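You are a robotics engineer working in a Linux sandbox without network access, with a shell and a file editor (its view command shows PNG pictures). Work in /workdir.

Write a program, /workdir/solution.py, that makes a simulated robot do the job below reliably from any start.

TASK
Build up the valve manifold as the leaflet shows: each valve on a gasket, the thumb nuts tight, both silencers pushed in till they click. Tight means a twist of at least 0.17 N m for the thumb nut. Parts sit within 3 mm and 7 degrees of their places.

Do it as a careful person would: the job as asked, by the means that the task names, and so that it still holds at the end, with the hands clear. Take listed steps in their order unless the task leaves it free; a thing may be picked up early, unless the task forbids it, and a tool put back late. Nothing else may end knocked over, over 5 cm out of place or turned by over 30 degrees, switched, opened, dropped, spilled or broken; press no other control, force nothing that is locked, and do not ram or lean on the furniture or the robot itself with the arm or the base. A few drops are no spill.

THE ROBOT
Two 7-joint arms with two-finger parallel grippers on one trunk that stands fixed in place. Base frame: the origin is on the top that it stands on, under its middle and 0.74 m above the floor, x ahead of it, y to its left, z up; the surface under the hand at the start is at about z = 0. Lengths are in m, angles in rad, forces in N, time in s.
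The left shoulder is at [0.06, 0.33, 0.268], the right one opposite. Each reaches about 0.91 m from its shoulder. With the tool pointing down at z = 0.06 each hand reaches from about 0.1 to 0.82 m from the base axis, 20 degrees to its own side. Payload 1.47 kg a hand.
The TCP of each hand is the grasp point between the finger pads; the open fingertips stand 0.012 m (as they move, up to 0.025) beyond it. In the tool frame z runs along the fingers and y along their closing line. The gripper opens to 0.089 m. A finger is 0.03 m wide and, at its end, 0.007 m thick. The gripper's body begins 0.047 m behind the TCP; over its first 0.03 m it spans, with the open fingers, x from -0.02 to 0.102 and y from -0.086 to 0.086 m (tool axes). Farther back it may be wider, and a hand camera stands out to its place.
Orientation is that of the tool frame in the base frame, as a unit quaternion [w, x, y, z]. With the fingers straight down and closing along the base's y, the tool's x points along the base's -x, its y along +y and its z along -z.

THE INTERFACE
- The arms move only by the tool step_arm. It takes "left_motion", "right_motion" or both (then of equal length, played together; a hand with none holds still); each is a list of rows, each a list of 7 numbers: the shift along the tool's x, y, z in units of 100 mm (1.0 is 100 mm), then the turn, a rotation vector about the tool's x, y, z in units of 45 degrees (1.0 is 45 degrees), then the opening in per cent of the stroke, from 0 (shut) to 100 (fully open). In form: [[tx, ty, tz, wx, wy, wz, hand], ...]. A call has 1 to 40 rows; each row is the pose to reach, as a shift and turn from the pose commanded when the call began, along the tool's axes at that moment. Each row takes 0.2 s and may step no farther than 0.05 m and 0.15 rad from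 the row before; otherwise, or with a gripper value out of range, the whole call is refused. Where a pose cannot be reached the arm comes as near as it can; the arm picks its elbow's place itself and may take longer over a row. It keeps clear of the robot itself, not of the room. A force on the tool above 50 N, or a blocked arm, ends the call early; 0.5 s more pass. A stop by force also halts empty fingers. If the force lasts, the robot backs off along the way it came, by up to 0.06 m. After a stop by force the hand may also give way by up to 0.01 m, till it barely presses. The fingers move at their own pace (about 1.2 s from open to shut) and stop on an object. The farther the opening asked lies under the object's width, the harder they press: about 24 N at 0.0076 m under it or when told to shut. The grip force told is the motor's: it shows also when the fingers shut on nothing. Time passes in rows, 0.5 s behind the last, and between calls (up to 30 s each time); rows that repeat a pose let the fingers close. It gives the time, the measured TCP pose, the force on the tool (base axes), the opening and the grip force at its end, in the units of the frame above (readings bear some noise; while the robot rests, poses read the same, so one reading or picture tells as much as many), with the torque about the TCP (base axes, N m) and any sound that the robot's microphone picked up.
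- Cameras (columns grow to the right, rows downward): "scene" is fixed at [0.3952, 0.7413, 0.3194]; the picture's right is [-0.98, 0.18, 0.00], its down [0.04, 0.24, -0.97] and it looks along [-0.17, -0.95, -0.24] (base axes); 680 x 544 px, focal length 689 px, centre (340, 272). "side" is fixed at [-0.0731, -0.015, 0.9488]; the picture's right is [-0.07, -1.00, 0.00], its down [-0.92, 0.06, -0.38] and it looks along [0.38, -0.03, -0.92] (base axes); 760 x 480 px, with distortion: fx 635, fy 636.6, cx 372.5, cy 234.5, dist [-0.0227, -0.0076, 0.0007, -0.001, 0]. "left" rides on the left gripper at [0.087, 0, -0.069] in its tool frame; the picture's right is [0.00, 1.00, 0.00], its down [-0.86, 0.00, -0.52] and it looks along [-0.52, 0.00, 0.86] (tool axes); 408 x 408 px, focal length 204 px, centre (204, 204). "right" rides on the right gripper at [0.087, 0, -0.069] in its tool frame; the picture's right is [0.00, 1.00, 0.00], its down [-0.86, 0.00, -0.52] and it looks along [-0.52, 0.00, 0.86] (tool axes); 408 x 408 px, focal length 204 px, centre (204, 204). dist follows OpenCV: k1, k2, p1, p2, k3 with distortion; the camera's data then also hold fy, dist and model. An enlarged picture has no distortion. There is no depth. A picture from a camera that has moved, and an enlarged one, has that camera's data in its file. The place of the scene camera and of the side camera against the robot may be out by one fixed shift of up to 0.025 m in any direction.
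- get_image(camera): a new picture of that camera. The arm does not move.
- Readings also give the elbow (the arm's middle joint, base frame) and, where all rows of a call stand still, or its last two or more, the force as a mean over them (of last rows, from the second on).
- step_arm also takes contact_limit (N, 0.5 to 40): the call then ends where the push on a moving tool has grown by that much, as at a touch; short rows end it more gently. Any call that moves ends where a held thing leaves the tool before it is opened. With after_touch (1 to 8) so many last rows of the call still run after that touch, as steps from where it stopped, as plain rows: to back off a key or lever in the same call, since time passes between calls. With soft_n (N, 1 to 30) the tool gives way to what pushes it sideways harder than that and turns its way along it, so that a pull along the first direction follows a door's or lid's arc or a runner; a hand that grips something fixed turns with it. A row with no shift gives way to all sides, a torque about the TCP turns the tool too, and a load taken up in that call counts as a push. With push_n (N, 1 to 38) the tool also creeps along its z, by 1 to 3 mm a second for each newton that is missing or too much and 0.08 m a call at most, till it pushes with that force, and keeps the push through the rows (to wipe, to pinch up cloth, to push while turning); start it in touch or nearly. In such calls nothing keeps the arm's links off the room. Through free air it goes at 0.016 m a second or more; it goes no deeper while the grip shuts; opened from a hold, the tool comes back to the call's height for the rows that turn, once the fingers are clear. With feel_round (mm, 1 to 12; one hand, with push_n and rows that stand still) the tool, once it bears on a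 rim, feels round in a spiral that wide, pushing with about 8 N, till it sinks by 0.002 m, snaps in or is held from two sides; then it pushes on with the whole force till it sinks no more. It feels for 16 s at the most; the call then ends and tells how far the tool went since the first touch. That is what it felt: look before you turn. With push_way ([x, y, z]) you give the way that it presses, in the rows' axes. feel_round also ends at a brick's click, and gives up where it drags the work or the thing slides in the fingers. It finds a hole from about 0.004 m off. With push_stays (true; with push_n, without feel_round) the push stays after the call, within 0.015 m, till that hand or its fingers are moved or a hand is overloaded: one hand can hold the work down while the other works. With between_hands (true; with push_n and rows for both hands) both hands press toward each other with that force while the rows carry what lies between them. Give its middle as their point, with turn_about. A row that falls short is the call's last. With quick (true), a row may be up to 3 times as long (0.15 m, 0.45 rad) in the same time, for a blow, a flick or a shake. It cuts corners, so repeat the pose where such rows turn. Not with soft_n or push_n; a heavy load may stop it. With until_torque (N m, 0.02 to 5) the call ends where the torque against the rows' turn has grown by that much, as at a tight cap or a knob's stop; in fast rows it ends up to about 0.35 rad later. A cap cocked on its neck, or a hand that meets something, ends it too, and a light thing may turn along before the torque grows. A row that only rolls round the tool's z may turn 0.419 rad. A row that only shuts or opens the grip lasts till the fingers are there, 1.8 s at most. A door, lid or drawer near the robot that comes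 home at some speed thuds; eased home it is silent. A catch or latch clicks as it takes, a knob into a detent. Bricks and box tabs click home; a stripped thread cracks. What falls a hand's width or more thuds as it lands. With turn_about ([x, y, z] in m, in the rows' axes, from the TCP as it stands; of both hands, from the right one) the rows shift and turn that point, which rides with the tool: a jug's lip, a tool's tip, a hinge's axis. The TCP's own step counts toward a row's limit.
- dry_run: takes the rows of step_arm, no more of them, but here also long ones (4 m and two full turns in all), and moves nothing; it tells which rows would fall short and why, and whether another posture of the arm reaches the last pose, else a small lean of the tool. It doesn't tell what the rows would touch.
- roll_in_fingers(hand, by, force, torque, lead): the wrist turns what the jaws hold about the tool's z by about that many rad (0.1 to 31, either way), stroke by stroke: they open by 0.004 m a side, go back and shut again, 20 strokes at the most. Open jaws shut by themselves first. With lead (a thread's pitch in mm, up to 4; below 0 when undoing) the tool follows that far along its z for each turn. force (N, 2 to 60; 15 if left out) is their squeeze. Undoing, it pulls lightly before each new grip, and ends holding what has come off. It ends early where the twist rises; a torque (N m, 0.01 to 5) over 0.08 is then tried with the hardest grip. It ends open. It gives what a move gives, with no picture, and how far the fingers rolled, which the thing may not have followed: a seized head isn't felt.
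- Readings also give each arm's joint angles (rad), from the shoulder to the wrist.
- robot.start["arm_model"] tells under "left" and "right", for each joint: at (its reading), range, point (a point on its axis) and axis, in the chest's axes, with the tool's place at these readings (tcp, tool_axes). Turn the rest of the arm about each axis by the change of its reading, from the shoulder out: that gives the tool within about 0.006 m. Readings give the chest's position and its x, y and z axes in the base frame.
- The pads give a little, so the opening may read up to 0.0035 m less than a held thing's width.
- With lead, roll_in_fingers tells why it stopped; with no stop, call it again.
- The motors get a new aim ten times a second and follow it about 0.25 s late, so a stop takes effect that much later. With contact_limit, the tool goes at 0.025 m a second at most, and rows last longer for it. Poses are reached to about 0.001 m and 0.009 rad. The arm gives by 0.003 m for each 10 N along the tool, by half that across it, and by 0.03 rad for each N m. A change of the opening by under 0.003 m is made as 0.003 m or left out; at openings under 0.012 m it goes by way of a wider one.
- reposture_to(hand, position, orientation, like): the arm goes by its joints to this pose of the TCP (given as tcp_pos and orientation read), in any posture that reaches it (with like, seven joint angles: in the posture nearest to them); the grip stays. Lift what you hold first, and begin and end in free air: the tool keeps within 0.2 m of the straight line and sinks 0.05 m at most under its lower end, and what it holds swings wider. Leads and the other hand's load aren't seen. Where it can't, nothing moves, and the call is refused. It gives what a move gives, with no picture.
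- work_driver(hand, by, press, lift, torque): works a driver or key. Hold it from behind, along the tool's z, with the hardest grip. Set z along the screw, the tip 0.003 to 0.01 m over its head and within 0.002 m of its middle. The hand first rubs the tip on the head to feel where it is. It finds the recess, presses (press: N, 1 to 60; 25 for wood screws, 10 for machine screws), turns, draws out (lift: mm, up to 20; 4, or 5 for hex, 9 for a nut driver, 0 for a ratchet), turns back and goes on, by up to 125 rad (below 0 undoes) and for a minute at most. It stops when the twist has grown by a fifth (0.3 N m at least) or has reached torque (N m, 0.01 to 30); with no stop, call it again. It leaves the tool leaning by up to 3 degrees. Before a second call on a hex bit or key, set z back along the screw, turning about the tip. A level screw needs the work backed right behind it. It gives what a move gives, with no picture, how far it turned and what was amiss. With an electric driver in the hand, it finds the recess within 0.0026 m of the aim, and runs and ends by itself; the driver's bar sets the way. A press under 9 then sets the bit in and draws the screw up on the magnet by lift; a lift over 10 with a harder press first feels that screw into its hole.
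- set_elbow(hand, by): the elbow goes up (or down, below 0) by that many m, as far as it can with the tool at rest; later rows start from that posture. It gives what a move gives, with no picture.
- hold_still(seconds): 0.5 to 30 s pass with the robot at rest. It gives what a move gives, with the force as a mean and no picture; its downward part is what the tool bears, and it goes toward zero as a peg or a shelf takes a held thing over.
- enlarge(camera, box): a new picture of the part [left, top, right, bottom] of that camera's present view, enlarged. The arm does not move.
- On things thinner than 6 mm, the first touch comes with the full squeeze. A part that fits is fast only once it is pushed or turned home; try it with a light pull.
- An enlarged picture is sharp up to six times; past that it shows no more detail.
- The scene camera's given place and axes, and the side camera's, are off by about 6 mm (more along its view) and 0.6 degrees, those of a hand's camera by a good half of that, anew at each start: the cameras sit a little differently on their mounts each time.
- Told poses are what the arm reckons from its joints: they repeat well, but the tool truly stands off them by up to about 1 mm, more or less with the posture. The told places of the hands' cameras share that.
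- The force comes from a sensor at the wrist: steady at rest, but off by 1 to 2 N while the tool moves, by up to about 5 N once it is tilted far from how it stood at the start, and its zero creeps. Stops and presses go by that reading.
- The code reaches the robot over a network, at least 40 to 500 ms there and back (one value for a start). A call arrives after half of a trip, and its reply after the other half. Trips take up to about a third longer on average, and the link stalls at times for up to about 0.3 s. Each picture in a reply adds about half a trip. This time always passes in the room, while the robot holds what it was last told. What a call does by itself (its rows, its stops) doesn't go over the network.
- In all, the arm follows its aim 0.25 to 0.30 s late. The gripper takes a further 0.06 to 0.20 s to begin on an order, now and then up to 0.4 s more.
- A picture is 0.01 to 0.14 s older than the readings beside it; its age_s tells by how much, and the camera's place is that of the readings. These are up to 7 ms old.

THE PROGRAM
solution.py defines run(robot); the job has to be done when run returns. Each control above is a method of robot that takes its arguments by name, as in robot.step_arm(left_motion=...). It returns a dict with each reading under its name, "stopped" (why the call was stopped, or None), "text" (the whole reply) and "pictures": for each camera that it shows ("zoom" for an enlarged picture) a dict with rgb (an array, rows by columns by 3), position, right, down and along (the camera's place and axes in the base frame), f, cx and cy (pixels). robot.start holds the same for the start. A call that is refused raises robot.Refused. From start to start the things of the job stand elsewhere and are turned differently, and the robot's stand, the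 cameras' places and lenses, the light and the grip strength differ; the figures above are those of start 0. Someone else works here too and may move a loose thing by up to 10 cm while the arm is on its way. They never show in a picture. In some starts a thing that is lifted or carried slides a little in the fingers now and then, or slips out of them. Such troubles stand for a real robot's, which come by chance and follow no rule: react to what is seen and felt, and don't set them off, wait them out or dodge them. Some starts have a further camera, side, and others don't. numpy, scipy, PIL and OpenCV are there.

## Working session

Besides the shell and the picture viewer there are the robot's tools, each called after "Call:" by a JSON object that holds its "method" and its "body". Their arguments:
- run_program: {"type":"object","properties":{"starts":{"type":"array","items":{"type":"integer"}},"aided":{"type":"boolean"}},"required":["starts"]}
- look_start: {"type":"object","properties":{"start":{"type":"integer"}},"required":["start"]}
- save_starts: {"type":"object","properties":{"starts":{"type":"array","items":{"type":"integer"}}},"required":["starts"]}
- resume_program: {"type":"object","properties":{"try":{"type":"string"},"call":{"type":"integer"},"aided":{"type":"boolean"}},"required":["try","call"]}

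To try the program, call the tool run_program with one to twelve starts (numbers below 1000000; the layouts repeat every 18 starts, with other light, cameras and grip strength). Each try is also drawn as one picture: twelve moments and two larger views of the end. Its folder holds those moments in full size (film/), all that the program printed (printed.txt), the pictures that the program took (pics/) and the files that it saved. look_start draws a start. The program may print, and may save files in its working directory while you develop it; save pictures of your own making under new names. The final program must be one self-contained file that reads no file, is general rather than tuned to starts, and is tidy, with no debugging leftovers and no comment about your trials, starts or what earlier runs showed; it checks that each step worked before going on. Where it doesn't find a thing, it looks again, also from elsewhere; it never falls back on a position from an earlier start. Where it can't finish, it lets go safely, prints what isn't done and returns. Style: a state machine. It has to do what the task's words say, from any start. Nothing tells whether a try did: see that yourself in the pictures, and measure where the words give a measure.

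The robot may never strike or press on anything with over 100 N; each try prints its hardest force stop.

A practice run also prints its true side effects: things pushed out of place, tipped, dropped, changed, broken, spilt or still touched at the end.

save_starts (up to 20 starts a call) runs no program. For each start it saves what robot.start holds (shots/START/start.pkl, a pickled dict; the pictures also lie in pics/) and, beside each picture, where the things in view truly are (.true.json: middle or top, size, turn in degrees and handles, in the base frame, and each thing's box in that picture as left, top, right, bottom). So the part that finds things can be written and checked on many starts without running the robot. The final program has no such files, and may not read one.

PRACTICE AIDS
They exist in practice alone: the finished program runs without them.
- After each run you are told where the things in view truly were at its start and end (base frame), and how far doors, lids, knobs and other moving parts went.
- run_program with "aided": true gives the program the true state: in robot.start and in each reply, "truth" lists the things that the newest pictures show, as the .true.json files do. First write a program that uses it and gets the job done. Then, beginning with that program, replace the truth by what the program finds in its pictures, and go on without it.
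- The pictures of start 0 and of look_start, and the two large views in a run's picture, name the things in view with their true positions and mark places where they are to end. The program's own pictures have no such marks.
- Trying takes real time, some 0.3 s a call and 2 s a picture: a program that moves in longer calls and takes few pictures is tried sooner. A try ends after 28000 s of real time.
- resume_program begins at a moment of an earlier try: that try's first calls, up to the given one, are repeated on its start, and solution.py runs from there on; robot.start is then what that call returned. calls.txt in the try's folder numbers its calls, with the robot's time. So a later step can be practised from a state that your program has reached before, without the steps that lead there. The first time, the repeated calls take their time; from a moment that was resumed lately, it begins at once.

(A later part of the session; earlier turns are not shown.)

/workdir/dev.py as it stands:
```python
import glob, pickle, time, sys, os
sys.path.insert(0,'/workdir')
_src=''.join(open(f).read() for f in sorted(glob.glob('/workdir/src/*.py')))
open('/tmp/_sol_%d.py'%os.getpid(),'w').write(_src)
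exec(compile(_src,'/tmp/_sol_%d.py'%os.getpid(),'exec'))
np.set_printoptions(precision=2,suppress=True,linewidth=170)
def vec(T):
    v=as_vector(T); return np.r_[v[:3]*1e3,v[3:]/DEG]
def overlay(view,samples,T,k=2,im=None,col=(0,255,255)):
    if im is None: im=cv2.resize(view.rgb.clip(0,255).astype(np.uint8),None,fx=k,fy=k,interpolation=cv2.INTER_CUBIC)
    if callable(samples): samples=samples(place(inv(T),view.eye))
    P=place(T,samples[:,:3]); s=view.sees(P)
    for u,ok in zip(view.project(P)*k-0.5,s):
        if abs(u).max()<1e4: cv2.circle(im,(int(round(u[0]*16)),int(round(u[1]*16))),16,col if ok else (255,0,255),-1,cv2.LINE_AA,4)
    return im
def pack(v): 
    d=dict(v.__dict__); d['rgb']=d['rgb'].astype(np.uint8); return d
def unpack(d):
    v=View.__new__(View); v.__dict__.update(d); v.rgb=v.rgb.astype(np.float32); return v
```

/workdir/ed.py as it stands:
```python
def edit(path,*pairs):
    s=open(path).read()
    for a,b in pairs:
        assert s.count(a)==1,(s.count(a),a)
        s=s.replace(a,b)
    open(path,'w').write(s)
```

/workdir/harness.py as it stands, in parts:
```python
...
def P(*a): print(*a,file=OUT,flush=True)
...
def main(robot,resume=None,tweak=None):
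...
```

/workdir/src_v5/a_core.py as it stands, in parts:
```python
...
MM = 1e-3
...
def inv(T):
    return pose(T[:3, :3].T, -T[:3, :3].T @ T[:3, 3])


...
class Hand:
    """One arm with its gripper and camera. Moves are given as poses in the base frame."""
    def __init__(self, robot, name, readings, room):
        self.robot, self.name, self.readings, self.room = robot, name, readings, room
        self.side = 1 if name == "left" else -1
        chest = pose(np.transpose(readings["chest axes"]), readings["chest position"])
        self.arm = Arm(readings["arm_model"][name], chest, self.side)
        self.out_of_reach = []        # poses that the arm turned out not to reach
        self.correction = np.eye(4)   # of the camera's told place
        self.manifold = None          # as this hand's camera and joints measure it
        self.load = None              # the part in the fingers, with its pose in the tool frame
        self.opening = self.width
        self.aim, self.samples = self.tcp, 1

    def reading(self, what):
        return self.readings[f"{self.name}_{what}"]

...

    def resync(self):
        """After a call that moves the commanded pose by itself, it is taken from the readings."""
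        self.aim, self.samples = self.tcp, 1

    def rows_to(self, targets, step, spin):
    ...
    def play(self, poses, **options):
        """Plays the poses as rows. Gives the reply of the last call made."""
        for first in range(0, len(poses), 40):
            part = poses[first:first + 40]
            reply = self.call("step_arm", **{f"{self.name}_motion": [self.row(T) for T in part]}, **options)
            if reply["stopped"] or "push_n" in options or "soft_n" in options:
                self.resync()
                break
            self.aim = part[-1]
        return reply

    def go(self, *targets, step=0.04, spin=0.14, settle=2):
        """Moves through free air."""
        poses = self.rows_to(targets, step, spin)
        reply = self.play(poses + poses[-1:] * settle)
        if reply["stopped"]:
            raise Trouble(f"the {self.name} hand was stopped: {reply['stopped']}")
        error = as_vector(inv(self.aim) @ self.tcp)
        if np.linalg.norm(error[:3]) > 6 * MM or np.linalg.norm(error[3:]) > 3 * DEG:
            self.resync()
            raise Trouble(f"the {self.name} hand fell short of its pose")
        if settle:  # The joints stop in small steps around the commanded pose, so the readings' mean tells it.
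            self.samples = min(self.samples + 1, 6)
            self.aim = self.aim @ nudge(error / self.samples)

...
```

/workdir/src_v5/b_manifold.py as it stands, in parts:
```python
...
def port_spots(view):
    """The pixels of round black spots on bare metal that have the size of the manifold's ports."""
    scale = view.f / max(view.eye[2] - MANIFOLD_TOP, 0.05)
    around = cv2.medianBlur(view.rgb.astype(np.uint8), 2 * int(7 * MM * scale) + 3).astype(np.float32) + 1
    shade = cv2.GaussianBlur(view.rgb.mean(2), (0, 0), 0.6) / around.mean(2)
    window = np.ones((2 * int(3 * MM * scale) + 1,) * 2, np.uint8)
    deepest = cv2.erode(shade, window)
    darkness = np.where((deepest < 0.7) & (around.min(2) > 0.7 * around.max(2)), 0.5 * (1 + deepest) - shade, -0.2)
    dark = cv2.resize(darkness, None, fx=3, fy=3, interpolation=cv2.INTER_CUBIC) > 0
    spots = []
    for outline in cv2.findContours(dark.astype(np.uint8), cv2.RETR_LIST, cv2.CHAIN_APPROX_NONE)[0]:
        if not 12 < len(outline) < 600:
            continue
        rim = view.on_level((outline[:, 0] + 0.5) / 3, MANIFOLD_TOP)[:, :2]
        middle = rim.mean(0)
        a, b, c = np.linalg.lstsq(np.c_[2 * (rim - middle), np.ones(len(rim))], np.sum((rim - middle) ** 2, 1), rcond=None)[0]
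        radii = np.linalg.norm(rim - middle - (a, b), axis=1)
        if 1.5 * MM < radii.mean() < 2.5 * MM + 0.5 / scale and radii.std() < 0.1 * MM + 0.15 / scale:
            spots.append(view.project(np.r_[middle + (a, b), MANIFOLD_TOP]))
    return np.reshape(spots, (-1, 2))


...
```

```bash
cd /workdir && grep -c "fell short" runs/02[5-9]*/o.txt runs/035*/o.txt | grep -v ":0"; grep -l "^LOWER #340 480s" runs/*/o.txt; echo; grep -h "feel_round" runs/035*/o.txt runs/029*/o.txt | cut -c1-260 | sed "s/'push_way[^}]*//" | head -40
```

```text
runs/028_start40/o.txt:1
runs/028_start40/o.txt

   #242 344s {'push_n': 8, 'feel_round': 1.5, } 2 | None | [304.1  10.1  68.7] F [-5.5, -1.1, 7.4] T [-0.07, 0.19, 0.02] w 0.0258 27.5 q7 0.934 the left tool went since the first touch=[0.0001, 0.0002, -0.0001]
   #279 417s {'push_n': 8, 'feel_round': 1.5, } 2 | None | [303.5 -40.1  69.2] F [-2.3, 3.8, 8.3] T [0.04, 0.16, -0.16] w 0.0258 27.9 q7 1.033 the left tool went since the first touch=[0.0, 0.0003, -0.0001]
   #402 619s {'push_n': 8, 'feel_round': 2.5, } 2 | row 2: it sank and bears again, or is held from two sides | [305.5  12.6 103.2] F [0.2, 0.9, 0.9] T [-0.03, -0.04, 0.02] w 0.0239 27.3 q7 0.056 the right tool went since the firs
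   #775 1297s {'push_n': 8, 'feel_round': 2.5, } 2 | row 2: it sank and bears again, or is held from two sides | [ 304.4 -143.5   73.4] F [0.3, 0.7, 0.8] T [-0.15, 0.08, 0.02] w 0.016 28.1 q7 -0.061 the right tool went since the fi
   #287 445s {'push_n': 8, 'feel_round': 2.5, } 2 | row 2: it sank and bears again, or is held from two sides | [ 304.3 -140.8   69.4] F [-0.2, 0.1, 0.7] T [0.01, -0.07, 0.02] w 0.026 27.8 q7 1.122 the left tool went since the firs
   #324 526s {'push_n': 8, 'feel_round': 1.5, } 2 | None | [ 304.9 -191.1   69.8] F [-2.7, 2.2, 7.5] T [0.07, 0.03, -0.11] w 0.026 27.9 q7 1.147 the left tool went since the first touch=[0.0001, 0.0, -0.0001]
   #774 1388s {'push_n': 8, 'feel_round': 2.5, } 2 | None | [ 318.6 -257.8   66.3] F [3.5, 3.4, 6.1] T [0.31, 0.06, -0.14] w 0.0156 28.0 q7 0.377 the right tool went since the first touch=[-0.0017, -0.0004, -0.0003]
   #312 396s {'push_n': 8, 'feel_round': 2.5, } 2 | None | [302.7   9.3  68.7] F [1.7, 1.7, 5.8] T [0.04, 0.1, 0.01] w 0.0258 27.1 q7 0.897 the left tool went since the first touch=[-0.0008, 0.0004, -0.0005]
   #469 640s {'push_n': 8, 'feel_round': 2.5, } 2 | None | [302.7  58.2  97.3] F [1.8, -4.0, 11.7] T [-0.17, -0.17, 0.02] w 0.0241 26.9 q7 0.017 the right tool went since the first touch=[-0.0005, -0.001, -0.0061]
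   #575 829s {'push_n': 8, 'feel_round': 2.5, } 2 | None | [305.6  12.6 101.8] F [3.4, -4.0, 9.3] T [-0.27, -0.12, 0.06] w 0.0245 27.1 q7 0.079 the right tool went since the first touch=[-0.0003, -0.0001, -0.001]
   #277 332s {'push_n': 8, 'feel_round': 2.5, } 2 | row 2: it sank and bears again, or is held from two sides | [256.    9.5  71.7] F [-0.1, 1.1, 0.2] T [-0.06, -0.04, 0.04] w 0.026 27.7 q7 0.757 the left tool went since the first 
   #244 342s {'push_n': 8, 'feel_round': 2.5, } 2 | None | [305.1  10.4  68.3] F [-6.9, 0.9, 9.2] T [-0.19, 0.16, -0.07] w 0.0258 27.9 q7 0.916 the left tool went since the first touch=[0.0005, 0.0007, -0.0004]
   #316 466s {'push_n': 8, 'feel_round': 2.5, } 2 | None | [302.5 -89.1  70.9] F [0.8, -2.5, 5.3] T [-0.35, 0.11, 0.04] w 0.0258 27.6 q7 1.147 the left tool went since the first touch=[-0.0007, 0.0016, -0.0003]
   #506 800s {'push_n': 8, 'feel_round': 2.5, } 2 | row 2: it sank and bears again, or is held from two sides | [297.7 -46.2 102.7] F [0.1, -0.2, 0.2] T [0.16, -0.08, -0.02] w 0.0245 27.9 q7 -0.016 the right tool went since the fi
   #728 1193s {'push_n': 8, 'feel_round': 2.5, } 2 | None | [303.2  62.6  74.4] F [-7.4, 4.9, 5.5] T [0.33, 0.27, -0.02] w 0.0156 28.2 q7 -0.051 the right tool went since the first touch=[0.0004, -0.0005, 0.0]
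   #197 309s {'push_n': 8, 'feel_round': 2.5, } 2 | None | [302.4 -39.3  60.4] F [-2.8, 3.6, 11.8] T [0.0, -0.06, 0.07] w 0.0261 28.2 q7 0.794 the left tool went since the first touch=[-0.0013, 0.0013, -0.0003]
   #246 388s {'push_n': 8, 'feel_round': 2.5, } 2 | row 2: it sank and bears again, or is held from two sides | [302.1  59.7  68.8] F [-0.2, 1.3, 1.8] T [-0.02, 0.15, -0.03] w 0.0261 27.8 q7 0.836 the left tool went since the first 
   #852 1552s {'push_n': 8, 'feel_round': 2.5, } 2 | None | [324.4 -97.2  65.9] F [0.1, 11.9, 5.9] T [0.31, 0.2, -0.19] w 0.0156 27.5 q7 0.354 the right tool went since the first touch=[-0.0008, 0.0005, -0.0003]
   #312 425s {'push_n': 8, 'feel_round': 1.5, } 2 | None | [302.9 -40.1  70.4] F [-1.4, 2.4, 6.6] T [0.09, -0.24, 0.08] w 0.026 27.9 q7 1.016 the left tool went since the first touch=[-0.0002, -0.0004, -0.0017]
   #788 1225s {'push_n': 8, 'feel_round': 2.5, } 2 | None | [324.2 -95.6  76.9] F [1.9, -0.1, 6.8] T [-0.06, 0.06, 0.07] w 0.0156 28.7 q7 0.386 the right tool went since the first touch=[-0.0015, 0.0022, -0.0029]
   #790 1243s {'push_n': 8, 'feel_round': 1.5, } 2 | None | [323.8 -96.8  76.1] F [0.4, 2.4, 7.7] T [-0.01, 0.11, 0.03] w 0.0156 27.8 q7 0.384 the right tool went since the first touch=[0.0002, -0.0007, -0.0006]
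   #571 802s {'push_n': 8, 'feel_round': 2.5, } 2 | row 2: it sank and bears again, or is held from two sides | [305.4 -87.6 102.2] F [-1.0, 0.5, 0.6] T [0.04, -0.16, 0.0] w 0.0245 28.6 q7 0.059 the right tool went since the firs
   #162 223s {'push_n': 8, 'feel_round': 2.5, } 2 | None | [253.2 -40.4  62.5] F [-2.8, 0.0, 10.2] T [0.17, -0.03, 0.09] w 0.026 27.4 q7 0.648 the left tool went since the first touch=[-0.0009, 0.0011, -0.0001]
   #246 345s {'push_n': 8, 'feel_round': 2.5, } 2 | row 2: it sank and bears again, or is held from two sides | [251.8   8.6  70.4] F [-0.4, 0.2, 0.6] T [-0.02, -0.09, -0.02] w 0.026 28.2 q7 1.035 the left tool went since the first
   #283 417s {'push_n': 8, 'feel_round': 1.5, } 2 | None | [257.5 -41.4  72.6] F [-1.5, 4.0, 7.0] T [0.05, 0.03, -0.19] w 0.026 27.6 q7 0.867 the left tool went since the first touch=[-0.0002, 0.0003, -0.0044]
   #320 473s {'push_n': 8, 'feel_round': 2.5, } 2 | row 2: it sank and bears again, or is held from two sides | [256.4 -90.4  72.2] F [-0.6, 0.6, 1.1] T [0.0, -0.1, -0.02] w 0.026 28.0 q7 0.892 the left tool went since the first t
   #700 1200s {'push_n': 8, 'feel_round': 2.5, } 2 | row 2: it sank and bears again, or is held from two sides | [255.4  68.6  76. ] F [-0.2, 0.3, 0.9] T [-0.12, -0.03, -0.04] w 0.0155 28.3 q7 0.066 the right tool went since the fi
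   #312 436s {'push_n': 8, 'feel_round': 2.5, } 2 | row 2: it sank and bears again, or is held from two sides | [302.3 -39.3  68.5] F [1.2, 0.3, 0.0] T [-0.06, 0.05, 0.0] w 0.0259 28.3 q7 1.021 the left tool went since the first to
   #349 492s {'push_n': 8, 'feel_round': 2.5, } 2 | row 2: it sank and bears again, or is held from two sides | [303.  -90.4  68. ] F [0.1, 1.0, 0.8] T [-0.06, 0.03, 0.0] w 0.0259 28.1 q7 1.059 the left tool went since the first to
   #796 1272s {'push_n': 8, 'feel_round': 2.5, } 2 | row 2: it sank and bears again, or is held from two sides | [302.1  63.9  73.6] F [-0.5, -0.4, 1.8] T [0.0, -0.05, 0.01] w 0.0155 27.8 q7 -0.005 the right tool went since the fi
   #312 420s {'push_n': 8, 'feel_round': 2.5, } 2 | row 2: it sank and bears again, or is held from two sides | [303.7  60.3  69.2] F [-0.6, 0.4, 0.0] T [0.02, -0.04, 0.02] w 0.026 27.8 q7 0.848 the left tool went since the first t
   #195 254s {'push_n': 8, 'feel_round': 2.5, } 2 | None | [302.2 -89.4  60.7] F [-1.9, -6.8, 2.5] T [-0.11, 0.0, 0.23] w 0.026 26.9 q7 0.817 the left tool went since the first touch=[-0.0012, 0.0015, -0.0002]
   #244 331s {'push_n': 8, 'feel_round': 2.5, } 2 | None | [301.2  11.2  69. ] F [2.8, -2.8, 4.7] T [-0.01, 0.05, 0.06] w 0.026 27.9 q7 0.909 the left tool went since the first touch=[-0.0015, 0.0018, -0.0006]
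   #281 386s {'push_n': 8, 'feel_round': 2.5, } 2 | row 2: it sank and bears again, or is held from two sides | [302.  -40.2  69.3] F [-0.2, 0.3, -0.3] T [0.01, -0.03, 0.01] w 0.026 27.6 q7 1.023 the left tool went since the first 
   #353 511s {'push_n': 8, 'feel_round': 1.5, } 2 | None | [303.5 -90.1  70. ] F [-1.1, 5.3, 6.3] T [0.15, 0.17, -0.16] w 0.026 28.2 q7 1.077 the left tool went since the first touch=[0.0001, 0.0003, -0.0002]
   #195 225s {'push_n': 8, 'feel_round': 2.5, } 2 | row 2: it sank and bears again, or is held from two sides | [303.4 -90.2  60.3] F [-0.5, 0.7, 0.7] T [0.01, -0.06, -0.02] w 0.026 23.4 q7 0.84 the left tool went since the first t
   #244 298s {'push_n': 8, 'feel_round': 1.5, } 2 | None | [302.8   9.9  69.2] F [-1.3, 5.0, 5.7] T [0.08, -0.14, -0.17] w 0.026 23.4 q7 0.922 the left tool went since the first touch=[-0.0003, 0.0002, -0.0007]
   #923 1382s {'push_n': 8, 'feel_round': 2.5, } 2 | None | [ 318.4 -161.1   65.1] F [-3.9, 4.6, 7.2] T [0.33, 0.31, 0.06] w 0.0155 23.2 q7 0.557 the right tool went since the first touch=[0.0005, -0.0013, -0.0012]
   #408 547s {'push_n': 8, 'feel_round': 2.5, } 2 | row 2: it sank and bears again, or is held from two sides | [318.6 110.5  69.5] F [-0.1, 0.0, 0.5] T [0.05, -0.02, 0.0] w 0.026 27.6 q7 0.702 the left tool went since the first tou
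   #445 598s {'push_n': 8, 'feel_round': 2.5, } 2 | row 2: it sank and bears again, or is held from two sides | [303.3  59.5  69.1] F [-0.3, 0.4, 0.6] T [-0.01, 0.01, -0.01] w 0.026 28.2 q7 0.838 the left tool went since the first t
```

```bash
cd /workdir && cat > solution.py <<'EOT'
exec(open('/workdir/harness.py').read())
def tweak(job,w):
    job.steps=job.steps[:1]
    hand=job.hand; hand.readings.update({k:v for k,v in w.start.items() if k!="pictures"})
    f=Hand.play
    def g(self,poses,**k):
        r=f(self,poses,**k); P('      play',len(poses),list(k),'tcp-aim',vec(inv(self.aim)@self.tcp),self.reading('wrist_force')); return r
    Hand.play=g
def run(robot): main(robot,resume=('028_start40',340),tweak=tweak)
EOT
ls runs/028_start40/states | grep -c .; ls runs/028_start40/states | grep 340
```

```text
123
340.pkl
```

Call:
{"method": "resume_program", "body": {"try": "028_start40", "call": 340, "aided": true}}

```text
start 40: the program ran to its end; ended at 526 s after 20 calls; force stops 0; side effects: none; picture: runs/042_start40/film.png
truly, at the start (base frame, m): valve gasket middle [0.268, 0.276, 0.019], turned -90.0 degrees; solenoid valve middle [0.367, 0.168, 0.019], turned -90.0 degrees; valve gasket middle [0.268, 0.222, 0.019], turned -90.0 degrees; solenoid valve middle [0.367, 0.276, 0.019], turned -90.0 degrees; valve gasket middle [0.268, 0.168, 0.019], turned -90.0 degrees; solenoid valve middle [0.367, 0.222, 0.019], turned -90.0 degrees; thumb nut middle [0.286, -0.248, 0.013], turned -142.0 degrees; thumb nut middle [0.268, -0.302, 0.013], turned 90.0 degrees; thumb nut middle [0.268, -0.356, 0.013], turned 90.0 degrees; silencer middle [0.338, -0.272, 0.033], turned 90.0 degrees; silencer middle [0.338, -0.332, 0.033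], turned 90.0 degrees; leaflet middle [0.543, -0.042, 0.133], turned -91.0 degrees; grey valve tray middle [0.323, 0.222, 0.009], turned -90.0 degrees; valve manifold middle [0.303, -0.04, 0.038], turned -90.0 degrees; yellow parts tray middle [0.303, -0.302, 0.011], turned -90.0 degrees; blue t-shirt middle [0.302, -0.569, 0.04], its own corners (two of the hem, then the upper outer ends) [[0.347, -0.628, 0.006], [0.298, -0.592, 0.005], [0.309, -0.47, 0.005], [0.385, -0.608, 0.005]], the middle of its top edge [0.295, -0.544, 0.061], 17% lying open
truly, at the end (base frame, m): valve gasket middle [0.303, -0.089, 0.035], turned -88.0 degrees; solenoid valve middle [0.314, 0.01, 0.05], turned -90.0 degrees; valve gasket middle [0.303, -0.04, 0.035], turned -90.0 degrees; solenoid valve middle [0.314, -0.04, 0.05], turned -90.0 degrees; valve gasket middle [0.303, 0.01, 0.035], turned -90.0 degrees; solenoid valve middle [0.314, -0.089, 0.05], turned -89.0 degrees; thumb nut middle [0.286, -0.248, 0.013], turned -142.0 degrees; thumb nut middle [0.268, -0.302, 0.013], turned 90.0 degrees; thumb nut middle [0.268, -0.356, 0.013], turned 90.0 degrees; silencer middle [0.338, -0.272, 0.033], turned 90.0 degrees; silencer middle [0.338, -0.332, 0.033], turned 90.0 degrees; orange t-shirt middle [0.302, 0.491, 0.04], its own corners (two of the hem, then the upper outer ends) [[0.346, 0.432, 0.006], [0.298, 0.468, 0.005], [0.308, 0.59, 0.005], [0.385, 0.452, 0.005]], the middle of its top edge [0.295, 0.516, 0.061], 17% lying open; blue t-shirt middle [0.302, -0.569, 0.04], its own corners (two of the hem, then the upper outer ends) [[0.347, -0.628, 0.006], [0.298, -0.592, 0.005], [0.309, -0.47, 0.005], [0.385, -0.608, 0.005]], the middle of its top edge [0.295, -0.544,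 0.061], 17% lying open; shirt basket middle [0.3, 0.495, 0.025], turned -90.0 degrees; shirt basket middle [0.3, -0.565, 0.025], turned -90.0 degrees; yellow parts tray middle [0.303, -0.302, 0.011], turned -90.0 degrees
The manifold is built.
```

```bash
cd /workdir && cut -c1-220 runs/042_start40/o.txt | head -40
```

```text
LOWER #340 0s cpu 1 green valve on station 3
   truth ('solenoid valve', [0.314, -0.091, 0.097], -90.0, 0)
   fit follow_load v0 share 0.94 moved [-0.03 -0.   -0.55  0.02  0.07  0.03] at [302.46 -91.38  83.01] up [-0.  0.  1.]
      play 3 [] tcp-aim [-0.47  0.22 -0.14 -0.03 -0.07 -0.02] [0.3, 0.4, -1.4]
   #343 484s {'contact_limit': 5} 24 | row 6: TOUCH | [304.  -90.4 107. ] F [0.5, 0.6, -0.9] T [-0.09, 0.08, -0.01] w 0.0259 27.8 q7 1.056
      play 24 ['contact_limit'] tcp-aim [0. 0. 0. 0. 0. 0.] [0.5, 0.6, -0.9]
   #344 504s {'push_n': 8, 'feel_round': 2.5, 'push_way': [-0.0, 0.0, 1.0]} 2 | None | [303.6 -89.1  68.5] F [-2.0, -0.5, 7.2] T [-0.03, -0.11, -0.07] w 0.0259 27.9 q7 1.073 the left tool went since the first touch=[-0.0
      play 2 ['push_n', 'feel_round', 'push_way'] tcp-aim [0. 0. 0. 0. 0. 0.] [-2.0, -0.5, 7.2]
   #345 504s {'contact_limit': 5} 1 | None | [303.8 -88.7  68.5] F [-2.3, 0.7, 9.6] T [0.02, -0.13, 0.03] w 0.0259 27.9 q7 1.056
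      play 1 ['contact_limit'] tcp-aim [ 0.21 -0.39 -0.75  0.   -0.01  1.03] [-2.3, 0.7, 9.6]
      play 1 [] tcp-aim [ 0.21 -0.49 -0.65  0.   -0.01  1.03] [0.4, 0.2, 0.2]
      play 2 [] tcp-aim [ 0.13 -3.24  4.62  0.13 -0.58  1.03] [0.4, 0.7, -0.3]
CHECK #347 508s cpu 1 green valve on station 3
      play 1 [] tcp-aim [ 1.   -2.31  4.49  0.12 -0.46  1.03] [0.4, 0.5, -0.2]
      play 3 [] tcp-aim [ 0.27  0.1  -0.28 -0.01  0.11 -0.06] [0.2, 0.3, 0.4]
   truth ('valve gasket', [0.303, -0.089, 0.035], -88.0, 0) ('solenoid valve', [0.314, -0.089, 0.05], -89.0, 0)
   fit check v2 share 0.96 moved [ 0.43  0.48 -1.25 -0.56 -0.58  0.67] at [303.81 -89.46  35.33] up [ 0.01 -0.01  1.  ]
NEXT_STEP #353 515s cpu 3 
FINISH #353 515s cpu 3 
      play 1 [] tcp-aim [-0.  -0.   0.1  0.   0.   0. ] [0.2, 0.3, 0.4]
      play 1 [] tcp-aim [-0.  -0.   0.1  0.   0.   0. ] [0.0, 0.3, 0.2]
      play 2 [] tcp-aim [ 0.04  0.22  0.4   0.24 -0.08  0.11] [0.5, 0.2, 0.0]
      play 1 [] tcp-aim [-0.15  0.17 -0.5   0.24 -0.08  0.11] [0.4, 0.1, 0.1]
      play 1 [] tcp-aim [ 0.57  0.57  0.1   0.19 -0.45  0.18] [0.4, 0.3, 0.0]
PRINT The manifold is built.
END 526.1 44.240216970443726
```

```bash
cd /workdir && python - <<'EOT'
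from ed import edit
edit('src/a_core.py',
('''        self.aim, self.samples = self.tcp, 1

    def reading''','''        self.resync()

    def reading'''),
('''    def resync(self):
        """After a call that moves the commanded pose by itself, it is taken from the readings."""
        self.aim, self.samples = self.tcp, 1
''','''    def resync(self, sure=True):
        """After a call that moves the commanded pose by itself, it is taken from the readings; a push leaves it some mm beyond them."""
        self.aim, self.samples = self.tcp, int(sure)
'''),
('''            if reply["stopped"] or "push_n" in options or "soft_n" in options:
                self.resync()
''','''            if reply["stopped"] or "push_n" in options:
                self.resync(sure=bool(reply["stopped"]))
'''),
('''        if np.linalg.norm(error[:3]) > 6 * MM or''','''        if np.linalg.norm(error[:3]) > (6 if self.samples else 12) * MM or'''),
('''        if settle:  # The joints''','''        if settle or not self.samples:  # The joints'''))
edit('src/b_manifold.py',
('''        a, b, c = np.linalg.lstsq''','''        a, b, _ = np.linalg.lstsq'''))
EOT
diff -r src src_v5; cat src/*.py > solution.py; python -c "import solution"
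```

```text
diff -r src/a_core.py src_v5/a_core.py
294c294
<         self.resync()
---
>         self.aim, self.samples = self.tcp, 1
320,322c320,322
<     def resync(self, sure=True):
<         """After a call that moves the commanded pose by itself, it is taken from the readings; a push leaves it some mm beyond them."""
<         self.aim, self.samples = self.tcp, int(sure)
---
>     def resync(self):
>         """After a call that moves the commanded pose by itself, it is taken from the readings."""
>         self.aim, self.samples = self.tcp, 1
343,344c343,344
<             if reply["stopped"] or "push_n" in options:
<                 self.resync(sure=bool(reply["stopped"]))
---
>             if reply["stopped"] or "push_n" in options or "soft_n" in options:
>                 self.resync()
356c356
<         if np.linalg.norm(error[:3]) > (6 if self.samples else 12) * MM or np.linalg.norm(error[3:]) > 3 * DEG:
---
>         if np.linalg.norm(error[:3]) > 6 * MM or np.linalg.norm(error[3:]) > 3 * DEG:
359c359
<         if settle or not self.samples:  # The joints stop in small steps around the commanded pose, so the readings' mean tells it.
---
>         if settle:  # The joints stop in small steps around the commanded pose, so the readings' mean tells it.
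diff -r src/b_manifold.py src_v5/b_manifold.py
29c29
<         a, b, _ = np.linalg.lstsq(np.c_[2 * (rim - middle), np.ones(len(rim))], np.sum((rim - middle) ** 2, 1), rcond=None)[0]
---
>         a, b, c = np.linalg.lstsq(np.c_[2 * (rim - middle), np.ones(len(rim))], np.sum((rim - middle) ** 2, 1), rcond=None)[0]
```

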